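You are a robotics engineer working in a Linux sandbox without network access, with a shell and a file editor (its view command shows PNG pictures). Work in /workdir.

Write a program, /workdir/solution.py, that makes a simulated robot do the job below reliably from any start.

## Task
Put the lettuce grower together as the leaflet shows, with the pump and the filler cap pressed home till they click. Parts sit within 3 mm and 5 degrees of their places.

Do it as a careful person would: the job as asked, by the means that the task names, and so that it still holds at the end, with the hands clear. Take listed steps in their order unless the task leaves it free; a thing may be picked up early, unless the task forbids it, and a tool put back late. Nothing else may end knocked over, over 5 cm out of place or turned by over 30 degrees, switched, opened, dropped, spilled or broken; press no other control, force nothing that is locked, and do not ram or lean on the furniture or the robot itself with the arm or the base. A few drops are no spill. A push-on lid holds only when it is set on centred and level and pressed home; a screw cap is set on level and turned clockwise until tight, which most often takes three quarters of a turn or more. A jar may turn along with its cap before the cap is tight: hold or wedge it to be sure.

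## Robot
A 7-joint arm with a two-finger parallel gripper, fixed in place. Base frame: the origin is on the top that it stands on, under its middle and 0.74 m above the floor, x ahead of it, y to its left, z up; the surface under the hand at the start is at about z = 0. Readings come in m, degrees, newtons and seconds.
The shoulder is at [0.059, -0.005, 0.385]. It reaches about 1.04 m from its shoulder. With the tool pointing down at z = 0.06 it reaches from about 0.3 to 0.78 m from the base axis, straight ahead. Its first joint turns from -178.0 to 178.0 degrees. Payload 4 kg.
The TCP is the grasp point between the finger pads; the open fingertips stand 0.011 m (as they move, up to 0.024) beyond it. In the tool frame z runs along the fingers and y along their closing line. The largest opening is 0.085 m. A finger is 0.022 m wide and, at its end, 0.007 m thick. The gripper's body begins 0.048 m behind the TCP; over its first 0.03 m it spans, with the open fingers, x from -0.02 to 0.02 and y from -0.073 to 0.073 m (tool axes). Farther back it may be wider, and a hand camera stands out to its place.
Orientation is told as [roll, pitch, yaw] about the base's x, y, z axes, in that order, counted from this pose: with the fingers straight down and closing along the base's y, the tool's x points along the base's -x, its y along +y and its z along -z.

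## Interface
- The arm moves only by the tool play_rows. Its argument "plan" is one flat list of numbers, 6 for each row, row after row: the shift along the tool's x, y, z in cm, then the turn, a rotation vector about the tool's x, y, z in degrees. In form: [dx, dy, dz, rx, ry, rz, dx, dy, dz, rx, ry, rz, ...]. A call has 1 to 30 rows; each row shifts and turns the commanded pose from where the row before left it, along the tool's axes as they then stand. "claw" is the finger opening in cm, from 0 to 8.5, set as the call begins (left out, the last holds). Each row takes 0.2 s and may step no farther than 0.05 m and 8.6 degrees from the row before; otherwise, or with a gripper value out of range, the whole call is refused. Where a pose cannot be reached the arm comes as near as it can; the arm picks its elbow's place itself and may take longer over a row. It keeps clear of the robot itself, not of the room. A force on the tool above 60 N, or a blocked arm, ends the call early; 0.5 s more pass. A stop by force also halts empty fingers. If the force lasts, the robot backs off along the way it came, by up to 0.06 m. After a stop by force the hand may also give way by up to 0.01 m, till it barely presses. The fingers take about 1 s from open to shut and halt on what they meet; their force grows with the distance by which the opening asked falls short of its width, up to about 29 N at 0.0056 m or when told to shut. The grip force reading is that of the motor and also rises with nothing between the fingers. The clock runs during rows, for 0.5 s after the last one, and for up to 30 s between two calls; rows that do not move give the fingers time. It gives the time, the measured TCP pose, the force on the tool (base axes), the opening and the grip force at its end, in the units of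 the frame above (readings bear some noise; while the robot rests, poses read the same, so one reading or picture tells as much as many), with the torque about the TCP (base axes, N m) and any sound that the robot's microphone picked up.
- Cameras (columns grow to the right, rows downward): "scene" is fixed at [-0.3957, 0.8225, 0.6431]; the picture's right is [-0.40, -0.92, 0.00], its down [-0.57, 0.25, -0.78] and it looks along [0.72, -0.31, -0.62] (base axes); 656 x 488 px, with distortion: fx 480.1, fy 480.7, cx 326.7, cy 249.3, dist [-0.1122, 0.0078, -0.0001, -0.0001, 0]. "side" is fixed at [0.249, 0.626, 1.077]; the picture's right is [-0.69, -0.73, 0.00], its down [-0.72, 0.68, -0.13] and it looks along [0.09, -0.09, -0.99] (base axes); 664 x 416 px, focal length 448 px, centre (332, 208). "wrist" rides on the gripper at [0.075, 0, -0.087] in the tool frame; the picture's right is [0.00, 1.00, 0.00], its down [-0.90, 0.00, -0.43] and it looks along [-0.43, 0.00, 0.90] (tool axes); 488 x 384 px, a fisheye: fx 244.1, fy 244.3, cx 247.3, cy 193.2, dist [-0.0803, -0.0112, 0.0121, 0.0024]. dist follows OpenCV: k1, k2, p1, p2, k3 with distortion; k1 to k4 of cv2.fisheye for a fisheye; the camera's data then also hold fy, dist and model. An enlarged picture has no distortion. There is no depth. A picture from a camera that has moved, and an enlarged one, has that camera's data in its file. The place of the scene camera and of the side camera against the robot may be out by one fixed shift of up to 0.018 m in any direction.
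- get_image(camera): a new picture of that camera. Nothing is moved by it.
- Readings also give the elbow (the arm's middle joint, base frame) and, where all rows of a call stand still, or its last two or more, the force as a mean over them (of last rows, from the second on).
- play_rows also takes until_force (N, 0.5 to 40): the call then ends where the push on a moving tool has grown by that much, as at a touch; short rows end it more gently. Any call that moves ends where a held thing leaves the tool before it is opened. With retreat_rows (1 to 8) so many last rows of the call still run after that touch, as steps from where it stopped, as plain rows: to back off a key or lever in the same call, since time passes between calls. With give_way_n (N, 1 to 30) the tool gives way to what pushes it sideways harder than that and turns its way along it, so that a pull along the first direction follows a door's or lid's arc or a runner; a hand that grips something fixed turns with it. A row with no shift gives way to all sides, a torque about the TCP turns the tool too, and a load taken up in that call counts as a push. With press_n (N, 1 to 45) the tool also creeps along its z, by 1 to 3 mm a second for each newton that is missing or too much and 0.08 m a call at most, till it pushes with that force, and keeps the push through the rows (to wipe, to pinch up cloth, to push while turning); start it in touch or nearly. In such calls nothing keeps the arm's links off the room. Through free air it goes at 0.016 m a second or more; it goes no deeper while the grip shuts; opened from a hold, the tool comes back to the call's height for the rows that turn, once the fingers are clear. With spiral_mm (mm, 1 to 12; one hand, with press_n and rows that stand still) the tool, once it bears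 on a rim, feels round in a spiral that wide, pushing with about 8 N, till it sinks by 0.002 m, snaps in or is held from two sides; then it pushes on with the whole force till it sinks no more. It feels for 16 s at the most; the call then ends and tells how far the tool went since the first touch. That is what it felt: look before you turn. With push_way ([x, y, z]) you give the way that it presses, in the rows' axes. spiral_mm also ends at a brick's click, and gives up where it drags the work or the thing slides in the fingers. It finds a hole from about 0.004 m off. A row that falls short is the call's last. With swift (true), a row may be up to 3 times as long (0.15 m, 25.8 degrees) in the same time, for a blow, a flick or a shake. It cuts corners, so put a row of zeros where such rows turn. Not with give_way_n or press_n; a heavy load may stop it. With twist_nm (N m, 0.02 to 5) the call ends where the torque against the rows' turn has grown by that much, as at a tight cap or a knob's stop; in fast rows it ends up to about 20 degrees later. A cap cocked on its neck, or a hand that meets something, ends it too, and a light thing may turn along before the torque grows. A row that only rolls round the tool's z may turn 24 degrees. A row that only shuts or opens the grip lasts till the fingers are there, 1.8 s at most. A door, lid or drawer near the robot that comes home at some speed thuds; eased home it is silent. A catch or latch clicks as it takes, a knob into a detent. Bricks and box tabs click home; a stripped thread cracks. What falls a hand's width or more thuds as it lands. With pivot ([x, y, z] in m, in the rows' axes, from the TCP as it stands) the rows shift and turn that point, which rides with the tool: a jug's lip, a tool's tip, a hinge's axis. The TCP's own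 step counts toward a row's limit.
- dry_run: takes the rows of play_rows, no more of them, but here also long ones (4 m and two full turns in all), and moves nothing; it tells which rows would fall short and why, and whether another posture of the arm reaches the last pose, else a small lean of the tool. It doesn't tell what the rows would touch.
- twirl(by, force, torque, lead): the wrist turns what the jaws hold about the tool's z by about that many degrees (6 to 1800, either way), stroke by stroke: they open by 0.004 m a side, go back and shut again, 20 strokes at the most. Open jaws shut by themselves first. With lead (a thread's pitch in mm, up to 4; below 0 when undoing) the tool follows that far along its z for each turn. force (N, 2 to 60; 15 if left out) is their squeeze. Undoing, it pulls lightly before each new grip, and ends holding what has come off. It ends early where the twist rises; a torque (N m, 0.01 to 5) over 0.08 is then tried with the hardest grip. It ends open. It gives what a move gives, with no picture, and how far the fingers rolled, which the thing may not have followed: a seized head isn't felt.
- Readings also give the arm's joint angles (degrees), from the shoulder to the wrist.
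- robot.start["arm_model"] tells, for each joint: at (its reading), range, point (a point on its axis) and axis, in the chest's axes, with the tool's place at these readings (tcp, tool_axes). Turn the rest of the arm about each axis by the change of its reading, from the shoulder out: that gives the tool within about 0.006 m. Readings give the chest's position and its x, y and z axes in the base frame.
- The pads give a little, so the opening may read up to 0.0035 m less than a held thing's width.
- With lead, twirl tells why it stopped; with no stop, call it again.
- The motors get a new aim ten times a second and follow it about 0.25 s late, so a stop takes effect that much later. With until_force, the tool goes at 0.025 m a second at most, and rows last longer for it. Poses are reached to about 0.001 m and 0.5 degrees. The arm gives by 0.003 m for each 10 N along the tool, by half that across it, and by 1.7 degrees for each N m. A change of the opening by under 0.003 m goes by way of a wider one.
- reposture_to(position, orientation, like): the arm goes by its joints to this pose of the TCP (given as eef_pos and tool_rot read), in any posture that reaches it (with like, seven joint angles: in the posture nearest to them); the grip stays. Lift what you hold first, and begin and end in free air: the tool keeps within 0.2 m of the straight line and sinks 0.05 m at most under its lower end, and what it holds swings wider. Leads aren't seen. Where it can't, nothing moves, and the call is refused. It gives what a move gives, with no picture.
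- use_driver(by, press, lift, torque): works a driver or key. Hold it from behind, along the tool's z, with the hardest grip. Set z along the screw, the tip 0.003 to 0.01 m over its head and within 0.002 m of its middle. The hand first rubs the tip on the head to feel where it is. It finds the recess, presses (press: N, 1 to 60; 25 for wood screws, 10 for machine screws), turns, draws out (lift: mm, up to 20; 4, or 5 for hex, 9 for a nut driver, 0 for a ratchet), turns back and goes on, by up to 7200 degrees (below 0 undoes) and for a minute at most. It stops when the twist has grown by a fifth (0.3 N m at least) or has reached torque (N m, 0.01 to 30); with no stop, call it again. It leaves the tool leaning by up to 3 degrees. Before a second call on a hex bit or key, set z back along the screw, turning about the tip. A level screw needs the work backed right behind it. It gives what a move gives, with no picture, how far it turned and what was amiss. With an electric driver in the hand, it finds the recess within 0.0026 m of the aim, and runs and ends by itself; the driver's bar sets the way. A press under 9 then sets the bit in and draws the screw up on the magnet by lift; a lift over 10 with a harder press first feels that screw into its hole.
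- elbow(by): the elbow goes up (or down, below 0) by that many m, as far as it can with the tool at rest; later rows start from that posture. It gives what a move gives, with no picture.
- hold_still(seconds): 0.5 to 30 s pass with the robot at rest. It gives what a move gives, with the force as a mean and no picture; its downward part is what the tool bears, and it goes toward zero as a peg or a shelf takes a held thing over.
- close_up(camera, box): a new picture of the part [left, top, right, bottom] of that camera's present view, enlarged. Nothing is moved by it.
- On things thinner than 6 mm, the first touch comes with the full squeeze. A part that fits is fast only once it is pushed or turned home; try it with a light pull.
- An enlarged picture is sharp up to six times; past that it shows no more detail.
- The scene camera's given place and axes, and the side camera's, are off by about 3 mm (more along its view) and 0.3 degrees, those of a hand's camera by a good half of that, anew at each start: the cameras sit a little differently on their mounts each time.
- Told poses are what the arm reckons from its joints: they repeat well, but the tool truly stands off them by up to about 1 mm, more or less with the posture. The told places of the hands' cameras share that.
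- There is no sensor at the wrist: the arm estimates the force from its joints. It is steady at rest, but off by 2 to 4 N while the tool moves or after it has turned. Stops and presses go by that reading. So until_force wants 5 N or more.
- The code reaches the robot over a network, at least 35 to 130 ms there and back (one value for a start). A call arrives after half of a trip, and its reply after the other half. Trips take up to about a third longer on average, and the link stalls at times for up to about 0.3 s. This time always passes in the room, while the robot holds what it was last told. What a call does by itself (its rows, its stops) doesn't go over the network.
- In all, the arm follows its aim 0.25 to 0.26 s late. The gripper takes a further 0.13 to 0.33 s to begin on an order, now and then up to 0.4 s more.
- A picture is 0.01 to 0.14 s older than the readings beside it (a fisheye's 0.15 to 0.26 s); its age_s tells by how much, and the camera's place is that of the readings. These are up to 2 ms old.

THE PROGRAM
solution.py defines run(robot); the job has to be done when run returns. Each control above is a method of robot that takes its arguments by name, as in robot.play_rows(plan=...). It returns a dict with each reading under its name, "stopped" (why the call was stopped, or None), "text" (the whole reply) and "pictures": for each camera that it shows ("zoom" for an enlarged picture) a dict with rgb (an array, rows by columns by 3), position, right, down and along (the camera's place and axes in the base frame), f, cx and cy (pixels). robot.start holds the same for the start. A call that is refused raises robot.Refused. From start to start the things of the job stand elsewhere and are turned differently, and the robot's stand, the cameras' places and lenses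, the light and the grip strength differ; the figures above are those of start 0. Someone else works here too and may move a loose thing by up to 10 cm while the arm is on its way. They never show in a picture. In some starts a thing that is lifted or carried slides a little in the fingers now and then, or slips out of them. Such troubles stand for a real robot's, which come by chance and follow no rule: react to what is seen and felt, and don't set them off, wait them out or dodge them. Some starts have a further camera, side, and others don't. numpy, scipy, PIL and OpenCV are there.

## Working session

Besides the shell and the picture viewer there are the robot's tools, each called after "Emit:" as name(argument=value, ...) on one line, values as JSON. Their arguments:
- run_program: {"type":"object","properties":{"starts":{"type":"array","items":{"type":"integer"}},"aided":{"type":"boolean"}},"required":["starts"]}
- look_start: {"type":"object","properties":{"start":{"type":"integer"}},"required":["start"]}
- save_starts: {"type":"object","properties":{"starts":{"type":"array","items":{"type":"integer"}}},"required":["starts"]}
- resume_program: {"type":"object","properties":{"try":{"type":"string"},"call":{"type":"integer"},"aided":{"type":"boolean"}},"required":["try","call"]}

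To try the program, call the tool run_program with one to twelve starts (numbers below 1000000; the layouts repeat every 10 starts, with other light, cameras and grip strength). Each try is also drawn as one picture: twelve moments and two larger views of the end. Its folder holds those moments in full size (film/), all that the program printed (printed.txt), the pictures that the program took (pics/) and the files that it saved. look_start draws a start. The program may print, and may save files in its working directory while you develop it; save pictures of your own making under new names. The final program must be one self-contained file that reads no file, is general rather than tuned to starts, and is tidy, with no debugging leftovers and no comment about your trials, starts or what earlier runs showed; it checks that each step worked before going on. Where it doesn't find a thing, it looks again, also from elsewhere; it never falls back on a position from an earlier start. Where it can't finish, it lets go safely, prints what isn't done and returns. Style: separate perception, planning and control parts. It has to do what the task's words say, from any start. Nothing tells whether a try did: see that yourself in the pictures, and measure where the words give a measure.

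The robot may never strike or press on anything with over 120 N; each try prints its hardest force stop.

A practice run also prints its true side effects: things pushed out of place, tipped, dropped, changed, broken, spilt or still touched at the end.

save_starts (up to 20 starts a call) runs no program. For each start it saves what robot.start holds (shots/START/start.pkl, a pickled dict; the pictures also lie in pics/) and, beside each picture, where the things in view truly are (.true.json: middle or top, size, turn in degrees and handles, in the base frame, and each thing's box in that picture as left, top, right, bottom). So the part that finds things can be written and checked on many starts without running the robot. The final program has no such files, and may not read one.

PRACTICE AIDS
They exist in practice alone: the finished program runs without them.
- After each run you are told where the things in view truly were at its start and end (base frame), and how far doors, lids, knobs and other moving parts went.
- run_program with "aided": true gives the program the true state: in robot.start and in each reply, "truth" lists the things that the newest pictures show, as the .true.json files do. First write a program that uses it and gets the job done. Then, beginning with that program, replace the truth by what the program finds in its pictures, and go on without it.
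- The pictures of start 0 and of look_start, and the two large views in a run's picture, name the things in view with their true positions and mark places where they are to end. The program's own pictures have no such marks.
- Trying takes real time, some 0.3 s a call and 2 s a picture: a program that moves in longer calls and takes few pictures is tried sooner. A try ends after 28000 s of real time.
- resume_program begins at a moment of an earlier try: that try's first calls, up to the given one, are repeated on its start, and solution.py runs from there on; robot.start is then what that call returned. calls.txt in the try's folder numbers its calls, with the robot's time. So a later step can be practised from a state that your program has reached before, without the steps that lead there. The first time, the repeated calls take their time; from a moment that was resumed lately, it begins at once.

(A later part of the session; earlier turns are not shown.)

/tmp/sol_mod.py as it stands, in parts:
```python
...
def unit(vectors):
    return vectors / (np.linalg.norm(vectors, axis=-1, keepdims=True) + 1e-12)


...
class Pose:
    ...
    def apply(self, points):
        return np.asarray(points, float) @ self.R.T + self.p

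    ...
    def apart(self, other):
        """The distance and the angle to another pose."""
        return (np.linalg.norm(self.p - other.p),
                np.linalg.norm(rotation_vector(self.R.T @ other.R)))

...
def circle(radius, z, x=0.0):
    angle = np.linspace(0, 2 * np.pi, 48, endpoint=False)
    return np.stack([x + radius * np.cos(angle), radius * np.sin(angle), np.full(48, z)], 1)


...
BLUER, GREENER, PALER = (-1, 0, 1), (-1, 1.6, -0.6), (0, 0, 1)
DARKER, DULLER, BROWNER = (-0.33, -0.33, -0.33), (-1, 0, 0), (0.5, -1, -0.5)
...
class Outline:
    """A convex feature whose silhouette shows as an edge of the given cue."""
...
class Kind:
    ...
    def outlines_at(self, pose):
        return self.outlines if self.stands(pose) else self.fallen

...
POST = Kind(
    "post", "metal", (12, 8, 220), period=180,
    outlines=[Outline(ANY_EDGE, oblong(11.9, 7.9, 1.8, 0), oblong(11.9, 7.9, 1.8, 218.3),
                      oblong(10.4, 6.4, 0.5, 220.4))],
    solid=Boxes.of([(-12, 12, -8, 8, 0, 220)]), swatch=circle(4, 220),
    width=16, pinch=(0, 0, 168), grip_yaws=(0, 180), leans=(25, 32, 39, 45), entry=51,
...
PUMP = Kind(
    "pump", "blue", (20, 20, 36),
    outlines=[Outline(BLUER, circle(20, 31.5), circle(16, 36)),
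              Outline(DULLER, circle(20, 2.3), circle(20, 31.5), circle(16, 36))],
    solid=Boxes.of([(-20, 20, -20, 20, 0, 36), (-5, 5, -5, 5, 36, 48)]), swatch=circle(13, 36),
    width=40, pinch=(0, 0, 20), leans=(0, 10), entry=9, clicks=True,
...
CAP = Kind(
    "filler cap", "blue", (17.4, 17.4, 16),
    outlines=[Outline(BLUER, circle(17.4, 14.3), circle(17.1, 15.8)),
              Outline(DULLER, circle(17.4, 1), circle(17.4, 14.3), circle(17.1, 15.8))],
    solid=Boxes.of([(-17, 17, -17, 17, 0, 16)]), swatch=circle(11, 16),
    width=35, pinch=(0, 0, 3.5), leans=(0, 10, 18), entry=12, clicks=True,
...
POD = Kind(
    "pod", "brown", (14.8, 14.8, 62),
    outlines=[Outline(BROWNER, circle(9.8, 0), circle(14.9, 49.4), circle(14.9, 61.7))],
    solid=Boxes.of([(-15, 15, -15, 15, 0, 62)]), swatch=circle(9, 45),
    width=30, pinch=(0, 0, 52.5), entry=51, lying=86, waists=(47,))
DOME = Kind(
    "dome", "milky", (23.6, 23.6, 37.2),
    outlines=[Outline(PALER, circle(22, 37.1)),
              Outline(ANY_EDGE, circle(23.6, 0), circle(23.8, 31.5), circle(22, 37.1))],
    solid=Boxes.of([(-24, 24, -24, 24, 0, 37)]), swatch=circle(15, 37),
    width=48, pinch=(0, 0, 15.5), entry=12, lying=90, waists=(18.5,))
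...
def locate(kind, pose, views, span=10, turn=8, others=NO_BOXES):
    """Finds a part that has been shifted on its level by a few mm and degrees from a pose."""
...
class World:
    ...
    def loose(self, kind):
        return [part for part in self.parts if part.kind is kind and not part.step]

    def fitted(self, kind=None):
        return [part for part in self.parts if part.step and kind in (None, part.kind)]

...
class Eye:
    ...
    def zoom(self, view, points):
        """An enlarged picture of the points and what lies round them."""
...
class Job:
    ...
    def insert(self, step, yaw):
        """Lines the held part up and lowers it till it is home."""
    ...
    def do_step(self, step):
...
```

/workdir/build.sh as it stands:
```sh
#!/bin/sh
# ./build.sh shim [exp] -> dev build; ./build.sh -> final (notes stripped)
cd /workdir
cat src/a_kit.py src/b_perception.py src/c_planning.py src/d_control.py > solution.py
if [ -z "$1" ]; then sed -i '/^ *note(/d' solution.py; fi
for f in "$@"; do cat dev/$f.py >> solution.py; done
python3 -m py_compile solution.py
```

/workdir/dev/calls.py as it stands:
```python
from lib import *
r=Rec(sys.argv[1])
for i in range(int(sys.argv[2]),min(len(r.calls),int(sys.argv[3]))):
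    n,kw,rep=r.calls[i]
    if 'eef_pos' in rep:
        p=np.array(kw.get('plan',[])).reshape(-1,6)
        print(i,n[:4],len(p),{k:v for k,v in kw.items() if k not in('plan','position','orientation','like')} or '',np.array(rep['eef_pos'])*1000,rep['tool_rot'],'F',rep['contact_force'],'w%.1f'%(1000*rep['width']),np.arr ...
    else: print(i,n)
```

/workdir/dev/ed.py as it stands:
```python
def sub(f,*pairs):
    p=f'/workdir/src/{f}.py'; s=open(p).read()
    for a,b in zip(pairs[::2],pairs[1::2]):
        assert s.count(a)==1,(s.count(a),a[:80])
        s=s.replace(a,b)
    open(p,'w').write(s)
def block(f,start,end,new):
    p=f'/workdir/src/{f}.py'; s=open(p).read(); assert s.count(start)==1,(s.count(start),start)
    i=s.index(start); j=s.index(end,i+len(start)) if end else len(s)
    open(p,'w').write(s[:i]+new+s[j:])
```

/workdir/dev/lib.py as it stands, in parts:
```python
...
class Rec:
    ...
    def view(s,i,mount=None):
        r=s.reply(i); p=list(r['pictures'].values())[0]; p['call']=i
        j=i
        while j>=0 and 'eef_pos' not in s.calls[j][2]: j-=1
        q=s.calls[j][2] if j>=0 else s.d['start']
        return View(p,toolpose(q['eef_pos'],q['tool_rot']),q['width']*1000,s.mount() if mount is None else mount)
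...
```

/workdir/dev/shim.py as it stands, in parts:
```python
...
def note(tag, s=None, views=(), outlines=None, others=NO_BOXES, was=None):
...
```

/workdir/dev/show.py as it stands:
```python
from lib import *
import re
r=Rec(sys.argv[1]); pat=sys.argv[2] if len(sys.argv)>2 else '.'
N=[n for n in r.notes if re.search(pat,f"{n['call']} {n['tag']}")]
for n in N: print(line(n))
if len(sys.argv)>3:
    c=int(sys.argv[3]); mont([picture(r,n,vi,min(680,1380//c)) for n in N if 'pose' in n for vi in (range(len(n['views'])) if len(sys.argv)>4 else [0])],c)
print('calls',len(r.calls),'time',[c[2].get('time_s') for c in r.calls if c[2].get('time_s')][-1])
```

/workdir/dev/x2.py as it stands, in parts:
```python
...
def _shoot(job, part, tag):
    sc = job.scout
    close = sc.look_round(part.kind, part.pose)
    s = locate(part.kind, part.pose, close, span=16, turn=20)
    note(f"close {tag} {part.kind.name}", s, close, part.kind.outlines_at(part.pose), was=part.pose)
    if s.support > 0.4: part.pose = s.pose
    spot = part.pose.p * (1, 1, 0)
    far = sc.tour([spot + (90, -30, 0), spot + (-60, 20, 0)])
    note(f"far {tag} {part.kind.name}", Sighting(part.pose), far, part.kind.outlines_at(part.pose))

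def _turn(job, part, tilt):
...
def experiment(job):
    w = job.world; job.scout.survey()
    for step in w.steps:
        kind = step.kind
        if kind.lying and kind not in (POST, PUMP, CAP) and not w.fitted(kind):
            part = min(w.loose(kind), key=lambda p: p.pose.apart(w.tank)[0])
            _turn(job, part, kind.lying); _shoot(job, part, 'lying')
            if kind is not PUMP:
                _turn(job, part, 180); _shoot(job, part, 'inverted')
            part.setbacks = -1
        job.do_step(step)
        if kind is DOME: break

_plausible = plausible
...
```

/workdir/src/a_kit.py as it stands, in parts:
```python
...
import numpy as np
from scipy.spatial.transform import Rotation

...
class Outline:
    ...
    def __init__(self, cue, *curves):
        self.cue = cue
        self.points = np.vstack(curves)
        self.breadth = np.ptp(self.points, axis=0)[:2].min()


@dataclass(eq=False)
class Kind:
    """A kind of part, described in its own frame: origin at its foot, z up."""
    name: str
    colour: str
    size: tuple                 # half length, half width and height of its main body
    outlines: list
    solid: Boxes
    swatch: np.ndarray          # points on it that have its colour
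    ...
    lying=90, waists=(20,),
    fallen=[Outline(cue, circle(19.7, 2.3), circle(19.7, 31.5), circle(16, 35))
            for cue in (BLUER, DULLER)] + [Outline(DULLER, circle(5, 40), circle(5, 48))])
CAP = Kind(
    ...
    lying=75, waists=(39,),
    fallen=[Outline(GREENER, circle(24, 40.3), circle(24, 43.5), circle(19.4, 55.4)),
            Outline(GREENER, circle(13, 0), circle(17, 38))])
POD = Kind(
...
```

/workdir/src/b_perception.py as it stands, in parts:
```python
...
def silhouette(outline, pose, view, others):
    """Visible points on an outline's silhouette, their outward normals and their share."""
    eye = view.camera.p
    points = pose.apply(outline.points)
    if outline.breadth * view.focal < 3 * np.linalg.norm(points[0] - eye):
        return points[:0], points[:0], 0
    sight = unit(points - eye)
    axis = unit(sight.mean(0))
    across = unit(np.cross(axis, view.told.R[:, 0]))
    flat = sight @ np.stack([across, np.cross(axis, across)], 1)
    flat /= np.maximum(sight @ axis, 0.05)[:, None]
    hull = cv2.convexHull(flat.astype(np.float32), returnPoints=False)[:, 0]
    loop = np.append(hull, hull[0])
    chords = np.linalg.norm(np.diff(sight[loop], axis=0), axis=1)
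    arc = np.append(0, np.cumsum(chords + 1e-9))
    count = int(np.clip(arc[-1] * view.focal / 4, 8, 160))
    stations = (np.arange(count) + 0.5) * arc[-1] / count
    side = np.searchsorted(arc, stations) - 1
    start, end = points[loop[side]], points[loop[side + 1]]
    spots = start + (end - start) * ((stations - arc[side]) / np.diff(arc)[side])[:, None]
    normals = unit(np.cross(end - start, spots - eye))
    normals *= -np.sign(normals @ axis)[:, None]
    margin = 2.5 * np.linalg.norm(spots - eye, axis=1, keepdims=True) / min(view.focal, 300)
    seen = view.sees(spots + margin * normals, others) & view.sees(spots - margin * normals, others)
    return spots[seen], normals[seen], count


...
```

View /workdir/v.png

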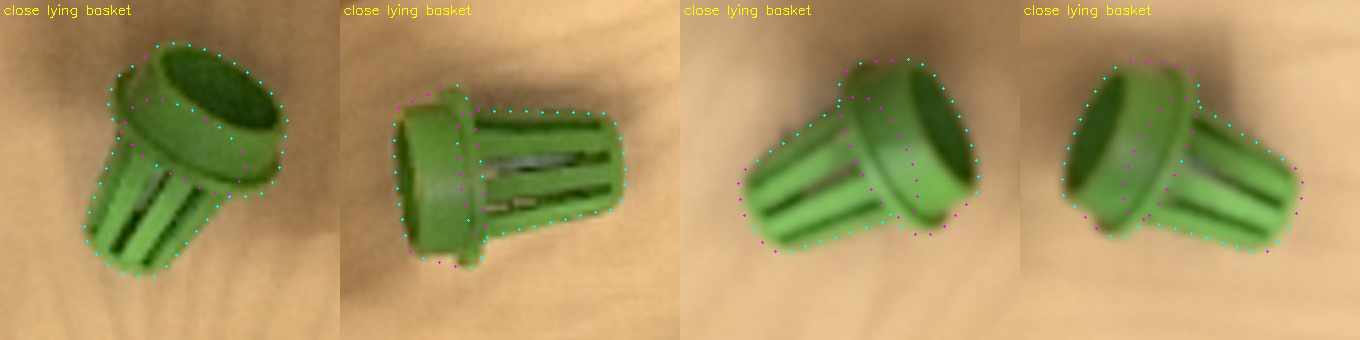

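```bash
cd /workdir/dev && cat > /tmp/e3.py <<'EOF'
import sys; sys.path.insert(0,'/workdir/dev')
from ed import *
sub('a_kit','''        self.breadth = np.ptp(self.points, axis=0)[:2].min()

''','''        self.breadth = np.ptp(self.points, axis=0)[:2].min()
        self.merges_with = []


def joined(*outlines):
    """Outlines of the pieces of one body, which show no edge where they overlap."""
    for outline in outlines:
        outline.merges_with = [other for other in outlines if other is not outline]
    return list(outlines)

''','''    fallen=[Outline(cue, circle(19.7, 2.3), circle(19.7, 31.5), circle(16, 35))
            for cue in (BLUER, DULLER)] + [Outline(DULLER, circle(5, 40), circle(5, 48))])''',
'''    fallen=joined(Outline(DULLER, circle(19.7, 2.3), circle(19.7, 31.5), circle(16, 35)),
                  Outline(DULLER, circle(5, 36), circle(5, 48))))''',
'''    fallen=[Outline(GREENER, circle(24, 40.3), circle(24, 43.5), circle(19.4, 55.4)),
            Outline(GREENER, circle(13, 0), circle(17, 38))])''',
'''    fallen=joined(Outline(GREENER, circle(12, 0), circle(17.5, 40)),
                  Outline(GREENER, circle(24, 40.3), circle(24, 42.5)),
                  Outline(GREENER, circle(20, 43), circle(19.8, 55))))''',
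'from scipy.spatial.transform','from scipy.spatial import ConvexHull\nfrom scipy.spatial.transform')
sub('b_perception','''    sight = unit(points - eye)
    axis = unit(sight.mean(0))
    across = unit(np.cross(axis, view.told.R[:, 0]))
    flat = sight @ np.stack([across, np.cross(axis, across)], 1)
    flat /= np.maximum(sight @ axis, 0.05)[:, None]
    hull = cv2.convexHull(flat.astype(np.float32), returnPoints=False)[:, 0]
''','''    sight = unit(points - eye)
    axis = unit(sight.mean(0))
    across = unit(np.cross(axis, view.told.R[:, 0]))
    plane = np.stack([across, np.cross(axis, across)], 1)

    def flatten(things):
        rays = unit(things - eye)
        return rays @ plane / np.maximum(rays @ axis, 0.05)[:, None]

    hull = cv2.convexHull(flatten(points).astype(np.float32), returnPoints=False)[:, 0]
''','''    return spots[seen], normals[seen], count
''','''    for piece in outline.merges_with:
        sides = ConvexHull(flatten(pose.apply(piece.points))).equations
        seen &= (flatten(spots + normals) @ sides[:, :2].T + sides[:, 2] > 0).any(1)
    return spots[seen], normals[seen], count
''')
sub('../dev/x2','''    for step in w.steps:
        kind = step.kind
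        if kind.lying and kind not in (POST, PUMP, CAP) and not w.fitted(kind):
            part = min(w.loose(kind), key=lambda p: p.pose.apart(w.tank)[0])
            _turn(job, part, kind.lying); _shoot(job, part, 'lying')
            if kind is not PUMP:
                _turn(job, part, 180); _shoot(job, part, 'inverted')
            part.setbacks = -1
        job.do_step(step)
        if kind is DOME: break
''','''    job.do_step(w.steps[0]); job.do_step(w.steps[1])
    for kind in (DOME, POD, CAP):
        part = min(w.loose(kind), key=lambda p: p.pose.apart(w.tank)[0])
        try:
            _shoot(job, part, 'upright')
            _turn(job, part, kind.lying); _shoot(job, part, 'lying')
            _turn(job, part, 180); _shoot(job, part, 'inverted')
        except Exception as e: print(kind.name, repr(e))
''','''    s = locate(part.kind, part.pose, close, span=16, turn=20)
''','''    s = locate(part.kind, part.pose, close, span=16, turn=20)
    z = [sc.eye.zoom(close[-1], s.pose.apply(part.kind.points))]
    note(f"zoom {tag} {part.kind.name}", s, z, part.kind.outlines_at(part.pose))
''')
EOF
python3 /tmp/e3.py && python3 t_ident.py 023,025_start21,025_start22 '^close ' && cd .. && ./build.sh shim x2
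```

```text
023 close lying pump rest (293.7,403.1,31.7 y-179.5) s0.97 f0.94 v0.86 89 c0.28 0.7s | lean (293.5,402.7,29.1 y179.0) s0.96 f0.87 v0.89 83 3.3s (array([-0.3, -0.1, -0.3]), 0, 90)
023 close lying filler cap rest (79.1,412.8,29.4 y-30.7) s0.82 f0.73 v1.00 89 c0.94 0.7s | lean (79.2,412.7,29.2 y-30.5) s0.85 f0.72 v1.00 89 3.5s (array([ 0. , -0.3, -0.6]), 0, 90)
025_start21 close lying basket rest (336.4,393.5,24.8 y150.4) s0.80 f0.58 v0.53 75 c0.95 1.1s | lean (336.6,394.0,25.4 y150.7) s0.82 f0.63 v0.52 75 4.9s (array([ 0.3, -0.4, -0.1]), 0, 75)
025_start22 close lying basket rest (98.1,503.4,24.8 y149.5) s0.81 f0.67 v0.52 75 c0.92 1.1s | lean (98.3,503.7,25.8 y149.6) s0.85 f0.66 v0.52 76 5.0s (array([ 1.2, -1.1, -0.1]), 0, 75)
```

Emit:
run_program(starts=[21,22], aided=true)

```text
start 21: the program ran to its end; ended at 80 s after 34 calls; force stops 0; side effects: none; picture: runs/026_start21/film.png
truly, at the start (base frame, m): grow deck middle [0.138, 0.298, 0.027], turned -90.0 degrees; net basket middle [0.572, 0.203, 0.04], turned -180.0 degrees; seed pod middle [0.567, 0.293, 0.043], turned -180.0 degrees; clear dome middle [0.452, 0.403, 0.031], turned -180.0 degrees; net basket middle [0.652, 0.203, 0.04], turned -180.0 degrees; seed pod middle [0.647, 0.293, 0.043], turned -180.0 degrees; clear dome middle [0.537, 0.403, 0.031], turned -180.0 degrees; net basket middle [0.732, 0.203, 0.04], turned -180.0 degrees; seed pod middle [0.727, 0.293, 0.043], turned -180.0 degrees; clear dome middle [0.622, 0.403, 0.031], turned -180.0 degrees; lamp post middle [0.737, 0.403, 0.122], turned -180.0 degrees; lamp hood middle [-0.012, 0.303, 0.024], turned -90.0 degrees; water pump middle [0.267, 0.398, 0.036], turned -180.0 degrees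; filler cap middle [0.347, 0.398, 0.02], turned -180.0 degrees; grower tank middle [0.372, 0.245, 0.051], turned -180.0 degrees; grower board middle [0.362, 0.303, 0.019], turned -180.0 degrees
truly, at the end (base frame, m): grow deck middle [0.137, 0.299, 0.027], turned -90.0 degrees; net basket middle [0.572, 0.203, 0.04], turned -180.0 degrees; seed pod middle [0.567, 0.293, 0.043], turned -180.0 degrees; clear dome middle [0.452, 0.403, 0.031], turned -180.0 degrees; net basket middle [0.652, 0.203, 0.04], turned -180.0 degrees; seed pod middle [0.647, 0.293, 0.043], turned -180.0 degrees; clear dome middle [0.537, 0.403, 0.031], turned -180.0 degrees; net basket middle [0.732, 0.203, 0.04], turned -180.0 degrees; seed pod middle [0.727, 0.293, 0.043], turned -180.0 degrees; clear dome middle [0.622, 0.403, 0.031], turned -180.0 degrees; lamp post middle [0.737, 0.403, 0.122], turned -180.0 degrees; lamp hood middle [-0.012, 0.303, 0.024], turned -90.0 degrees; water pump middle [0.27, 0.318, 0.036], turned -148.0 degrees; filler cap middle [0.347, 0.398, 0.02], turned -180.0 degrees; grower tank middle [0.312, 0.212, 0.068], turned 180.0 degrees; grower board middle [0.362, 0.303, 0.019], turned -180.0 degrees
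~~~^^^^^^^^^^^^
  File "solution.py", line 2045, in do_step
    self.insert(step, handling.place.yaw)
    ~~~~~~~~~~~^^^^^^^^^^^^^^^^^^^^^^^^^^
  File "solution.py", line 1987, in insert
    self.scout.refind_tank()
    ~~~~~~~~~~~~~~~~~~~~~~^^
  File "solution.py", line 1772, in refind_tank
    views = [self.look_at(beside, turns) for turns in ((-60, -90), (-150, -180))]
             ~~~~~~~~~~~~^^^^^^^^^^^^^^^
  File "solution.py", line 1649, in look_at
    self.pilot.take(trip)
    ~~~~~~~~~~~~~~~^^^^^^
  File "solution.py", line 1621, in take
    return self.follow(trip.legs, **options)
           ~~~~~~~~~~~^^^^^^^^^^^^^^^^^^^^^^
  File "solution.py", line 1581, in follow
    self.check_hold()
    ~~~~~~~~~~~~~~~^^
  File "solution.py", line 1577, in check_hold
    raise Mishap(f"the {self.world.held.kind.name} has left the fingers")
<run_path>.Mishap: the pump has left the fingers

start 22: the program ran to its end; ended at 414 s after 217 calls; force stops 0; side effects: none; picture: runs/026_start22/film.png
truly, at the start (base frame, m): grow deck middle [0.088, 0.448, 0.027], turned -90.0 degrees; net basket middle [0.522, 0.353, 0.04], turned -180.0 degrees; seed pod middle [0.517, 0.443, 0.043], turned -180.0 degrees; clear dome middle [0.402, 0.553, 0.031], turned -180.0 degrees; net basket middle [0.602, 0.353, 0.04], turned -180.0 degrees; seed pod middle [0.597, 0.443, 0.043], turned -180.0 degrees; clear dome middle [0.487, 0.553, 0.031], turned -180.0 degrees; net basket middle [0.682, 0.353, 0.04], turned -180.0 degrees; seed pod middle [0.677, 0.443, 0.043], turned -180.0 degrees; clear dome middle [0.572, 0.553, 0.031], turned -180.0 degrees; lamp post middle [0.687, 0.553, 0.122], turned -180.0 degrees; lamp hood middle [-0.061, 0.453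, 0.024], turned -90.0 degrees; water pump middle [0.217, 0.548, 0.036], turned -180.0 degrees; filler cap middle [0.297, 0.548, 0.02], turned -180.0 degrees
truly, at the end (base frame, m): grow deck middle [0.322, 0.408, 0.097], turned -180.0 degrees; net basket middle [0.522, 0.353, 0.04], turned 180.0 degrees; seed pod middle [0.15, 0.557, 0.043], turned -23.0 degrees; clear dome middle [-0.001, 0.556, 0.036], turned -119.0 degrees; net basket middle [0.602, 0.353, 0.04], turned 180.0 degrees; seed pod middle [0.597, 0.443, 0.043], turned 180.0 degrees; clear dome middle [0.487, 0.553, 0.031], turned 180.0 degrees; net basket middle [0.682, 0.353, 0.04], turned 180.0 degrees; seed pod middle [0.677, 0.443, 0.043], turned 180.0 degrees; clear dome middle [0.572, 0.553, 0.031], turned 180.0 degrees; lamp post middle [0.687, 0.553, 0.122], turned 180.0 degrees; lamp hood middle [-0.061, 0.453, 0.024], turned -90.0 degrees; water pump middle [0.224, 0.408, 0.044], turned -180.0 degrees; filler cap middle [0.378, 0.56, 0.03], turned -89.0 degrees; grower tank middle [0.322, 0.395, 0.051], turned -180.0 degrees; grower board middle [0.312, 0.453, 0.019], turned 180.0 degrees
dome AttributeError("'NoneType' object has no attribute 'grip'")
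filler cap AttributeError("'NoneType' object has no attribute 'grip'")
```

```bash
cd /workdir/dev && python3 show.py 026_start21 'pump|tank|event|mishap' | tail -12; python3 calls.py 026_start21 20 40
```

```text
   9 survey pump       s0.88 f0.79 v1.00 err [-1.2 -0.2  0. ] y0.0 tilt 0.0/0
  17 survey pump       s0.95 f0.96 v1.00 err [-0.3 -0.3 -0. ] y0.0 tilt 0.0/0
  19 refind pump       s0.11 f0.08 v1.00 err [-31.5  66.7  -0. ] y0.0 tilt 0.0/0
  19 moved pump        s0.91 f0.89 v0.82 err [ 0.  -0.5  0. ] y0.0 tilt 0.0/0
  21 refind pump       s0.93 f0.89 v1.00 err [-0.4 -0.1  0. ] y0.0 tilt 0.0/0
  28 between pump      s0.79 f0.76 v1.00 err [-0.3 -0.2  0. ] y0.0 tilt 0.0/0
  32 base tank         s0.00 f0.00 v0.00 err [-0.5 -0.2  0. ] y0.1 tilt 0.0/0
  33 event: play_rows heard=thud stopped=None w=0.0 at=[0.3448, 0.3915, 0.3479]
calls 33 time 79.8
20 get_image
21 play 3  [290.3 348.2 114.6] [0.2, 0.1, -0.1] F [1.0, 1.2, -0.9] w64.3   
22 play 3  [291.2 347.7 113.1] [-0.4, -0.3, -0.1] F [0.3, 1.0, -2.1] w64.3   
23 play 3  [290.5 348.  114.3] [0.2, 0.1, 0.4] F [-0.4, 0.6, -1.9] w64.3   
24 play 13 {'until_force': 9} [290.1 346.1  56.6] [-0.1, 0.0, 0.4] F [1.5, -0.6, 0.5] w64.3   stopped in row 13: the force on the tool chan
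25 play 3  [290.2 346.5  58.1] [0.0, 0.0, 0.4] F [1.8, -1.2, 0.3] w64.3   
26 play 1  [290.1 346.4  57.9] [0.0, 0.0, 0.4] F [1.8, -1.2, 0.3] w64.3   
27 get_image
28 play 1 {'claw': 0.0} [290.8 344.4  60.2] [-0.2, -0.3, -0.8] F [1.9, -3.4, 4.2] w42.8   
29 play 13  [273.2 260.8 148.6] [1.3, -0.1, 1.0] F [-2.6, 3.8, -2.5] w43.7   
30 play 12 {'until_force': 12} [271.2 266.5 106.1] [2.0, -0.1, 2.0] F [1.7, 4.4, -3.3] w43.7   stopped in row 11: the force on the tool chan
31 play 5  [270.1 265.4 167.4] [2.5, 0.1, 1.8] F [3.2, 2.9, -4.2] w42.0   
32 play 15  [344.8 391.5 347.9] [-0.8, 0.2, -9.7] F [-0.4, -0.7, 1.0] w0.0  thud 
```

View /workdir/runs/026_start21/film.png

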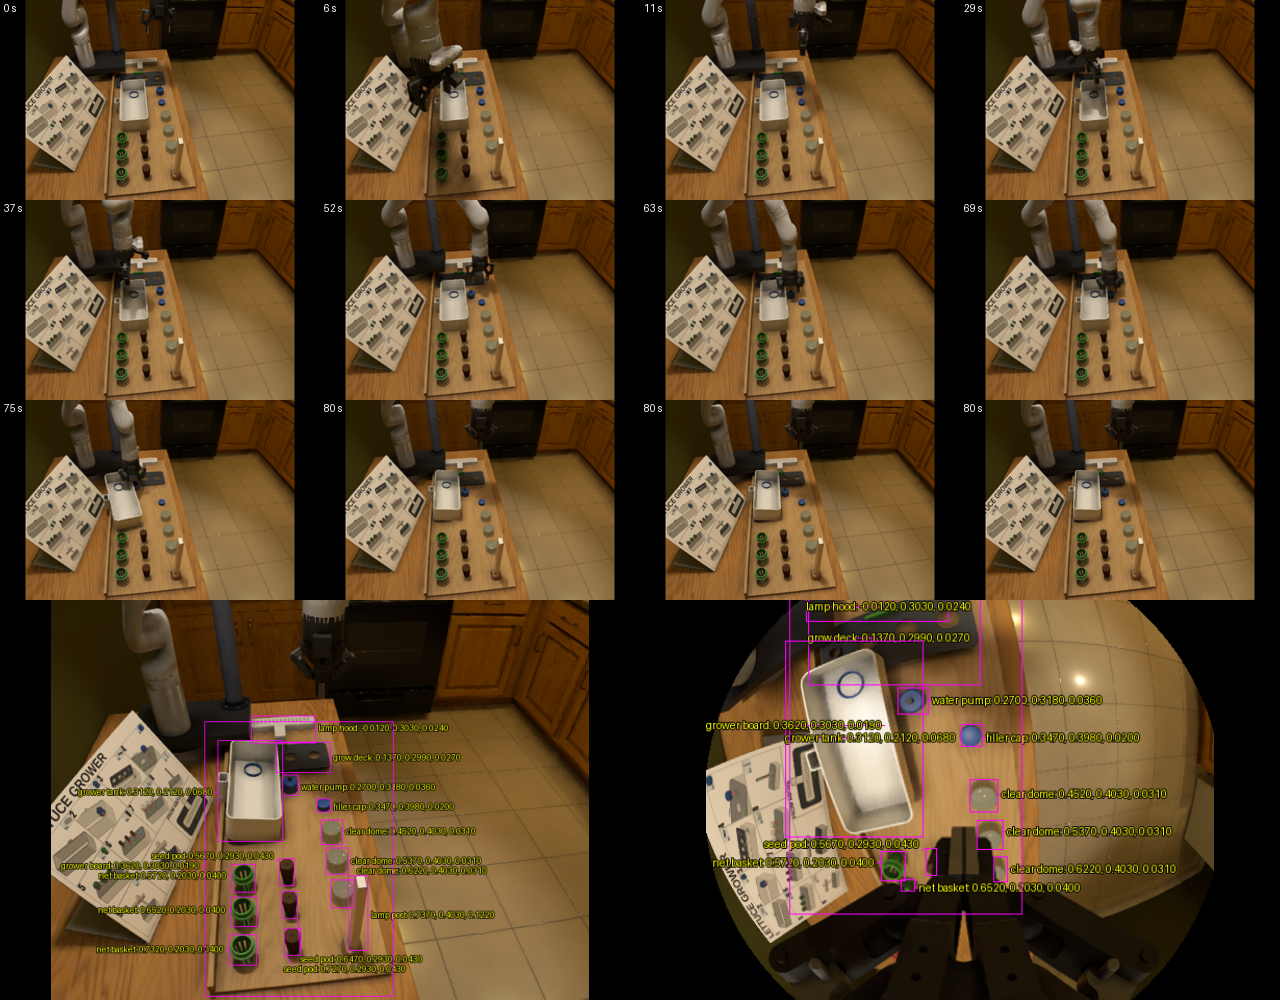

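```bash
cd /workdir/dev && cat > t_w.py <<'EOF'
from lib import *
import glob,collections
D=collections.defaultdict(list)
for d in sorted(glob.glob('/workdir/runs/02*')):
    try: r=Rec(d.split('/')[-1])
    except Exception: continue
    for n in r.notes:
        if n['tag'].startswith('between'):
            c=r.calls[n['call']]
            if c[1].get('claw')==0: D[n['tag']].append(round(c[2]['width']*1000,1))
for k in D: print(k,sorted(D[k]) if len(D[k])<20 else (sorted(D[k])[:5],sorted(D[k])[-5:]))
EOF
python3 t_w.py; python3 t_ident.py 026_start22 '^(close|far) '
```

```text
between post [15.9, 15.9, 15.9, 16.0, 16.0, 16.0, 16.0, 16.1, 16.1, 16.1, 16.1, 16.4]
between pump [39.6, 40.0, 40.0, 40.0, 40.0, 40.0, 40.0, 42.8]
between deck [7.9, 7.9, 7.9, 7.9, 7.9]
between filler cap [34.3, 34.3, 34.3, 34.3, 34.8, 34.8, 34.8, 34.8, 34.8, 35.5]
between basket [47.3, 47.3]
between dome [47.3]
between pod [28.8]
026_start22 close upright dome rest (402.1,552.8,12.0 y-0.0) s0.63 f0.58 v1.00 0 c1.00 0.6s | lean (402.2,552.0,9.5 y-0.0) s0.77 f0.66 v1.00 0 3.2s (array([ 0.1, -0.2,  0. ]), 0, 0)
026_start22 far upright dome [(492, np.float64(0.95), 89), (3, np.float64(0.93), 0), (550, np.float64(0.9), 89), (456, np.float64(0.9), 89), (574, np.float64(0.88), 89), (458, np.float64(0.87), 89)] 11.9s
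026_start22 close lying dome rest (15.4,547.1,35.8 y149.6) s0.48 f0.31 v1.00 89 c0.90 0.6s | lean (4.1,541.9,-0.7 y107.9) s0.38 f0.18 v1.00 22 3.3s (array([ 0. ,  0.7, -0.2]), 0, 90)
026_start22 far lying dome [(509, np.float64(0.98), 89), (576, np.float64(0.87), 89), (383, np.float64(0.81), 89), (328, np.float64(0.8), 89), (0, np.float64(0.79), 89), (574, np.float64(0.75), 89)] 8.7s
026_start22 close upright pod rest (517.7,442.3,12.0 y-0.0) s0.98 f0.96 v1.00 0 c1.00 0.4s | lean (517.1,441.4,9.9 y72.0) s0.96 f0.72 v1.00 0 1.9s (array([ 0.7, -0.7,  0. ]), 0, 0)
026_start22 far upright pod [(3, np.float64(1.24), 0), (752, np.float64(1.16), 86), (811, np.float64(1.05), 86), (137, np.float64(1.01), 86), (436, np.float64(0.92), 86), (821, np.float64(0.88), 86)] 5.3s
026_start22 close lying pod rest (119.5,551.9,23.4 y0.5) s0.89 f0.72 v1.00 86 c0.87 0.3s | lean (119.4,551.7,19.2 y0.6) s1.00 f1.00 v1.00 82 1.5s (array([ 0.4, -0.8,  0.6]), 0, 83)
026_start22 far lying pod [(696, np.float64(1.3), 86), (785, np.float64(1.29), 86), (11, np.float64(1.14), 86), (415, np.float64(1.07), 86), (291, np.float64(0.93), 86), (836, np.float64(0.92), 86)] 3.6s
026_start22 close inverted pod rest (150.7,556.7,73.7 y-0.0) s0.91 f0.83 v1.00 180 c1.00 0.3s | lean (150.5,556.5,71.7 y72.0) s0.87 f0.55 v1.00 178 1.4s (array([ 0.7, -0.3, -0.3]), 0, 180)
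026_start22 far inverted pod [(1, np.float64(1.21), 180), (901, np.float64(1.21), 86), (783, np.float64(1.15), 86), (808, np.float64(1.07), 86), (837, np.float64(1.05), 86), (315, np.float64(0.86), 86)] 5.5s
026_start22 close upright filler cap rest (296.9,547.6,12.0 y-0.0) s0.94 f0.90 v1.00 0 c1.00 0.4s | lean (297.8,546.6,9.7 y143.9) s1.00 f1.00 v1.00 5 2.7s (array([-0.1, -0.4,  0. ]), 0, 0)
026_start22 far upright filler cap [(1, np.float64(1.3), 0)] 1.3s
026_start22 close lying filler cap rest (370.4,559.6,29.4 y-3.6) s0.63 f0.57 v1.00 89 c0.73 0.5s | lean (370.3,558.6,27.2 y-0.1) s0.71 f0.41 v1.00 91 2.7s (array([ 0.3, -0.9, -0.6]), 0, 90)
026_start22 far lying filler cap [(1, np.float64(0.94), 89)] 1.3s
```

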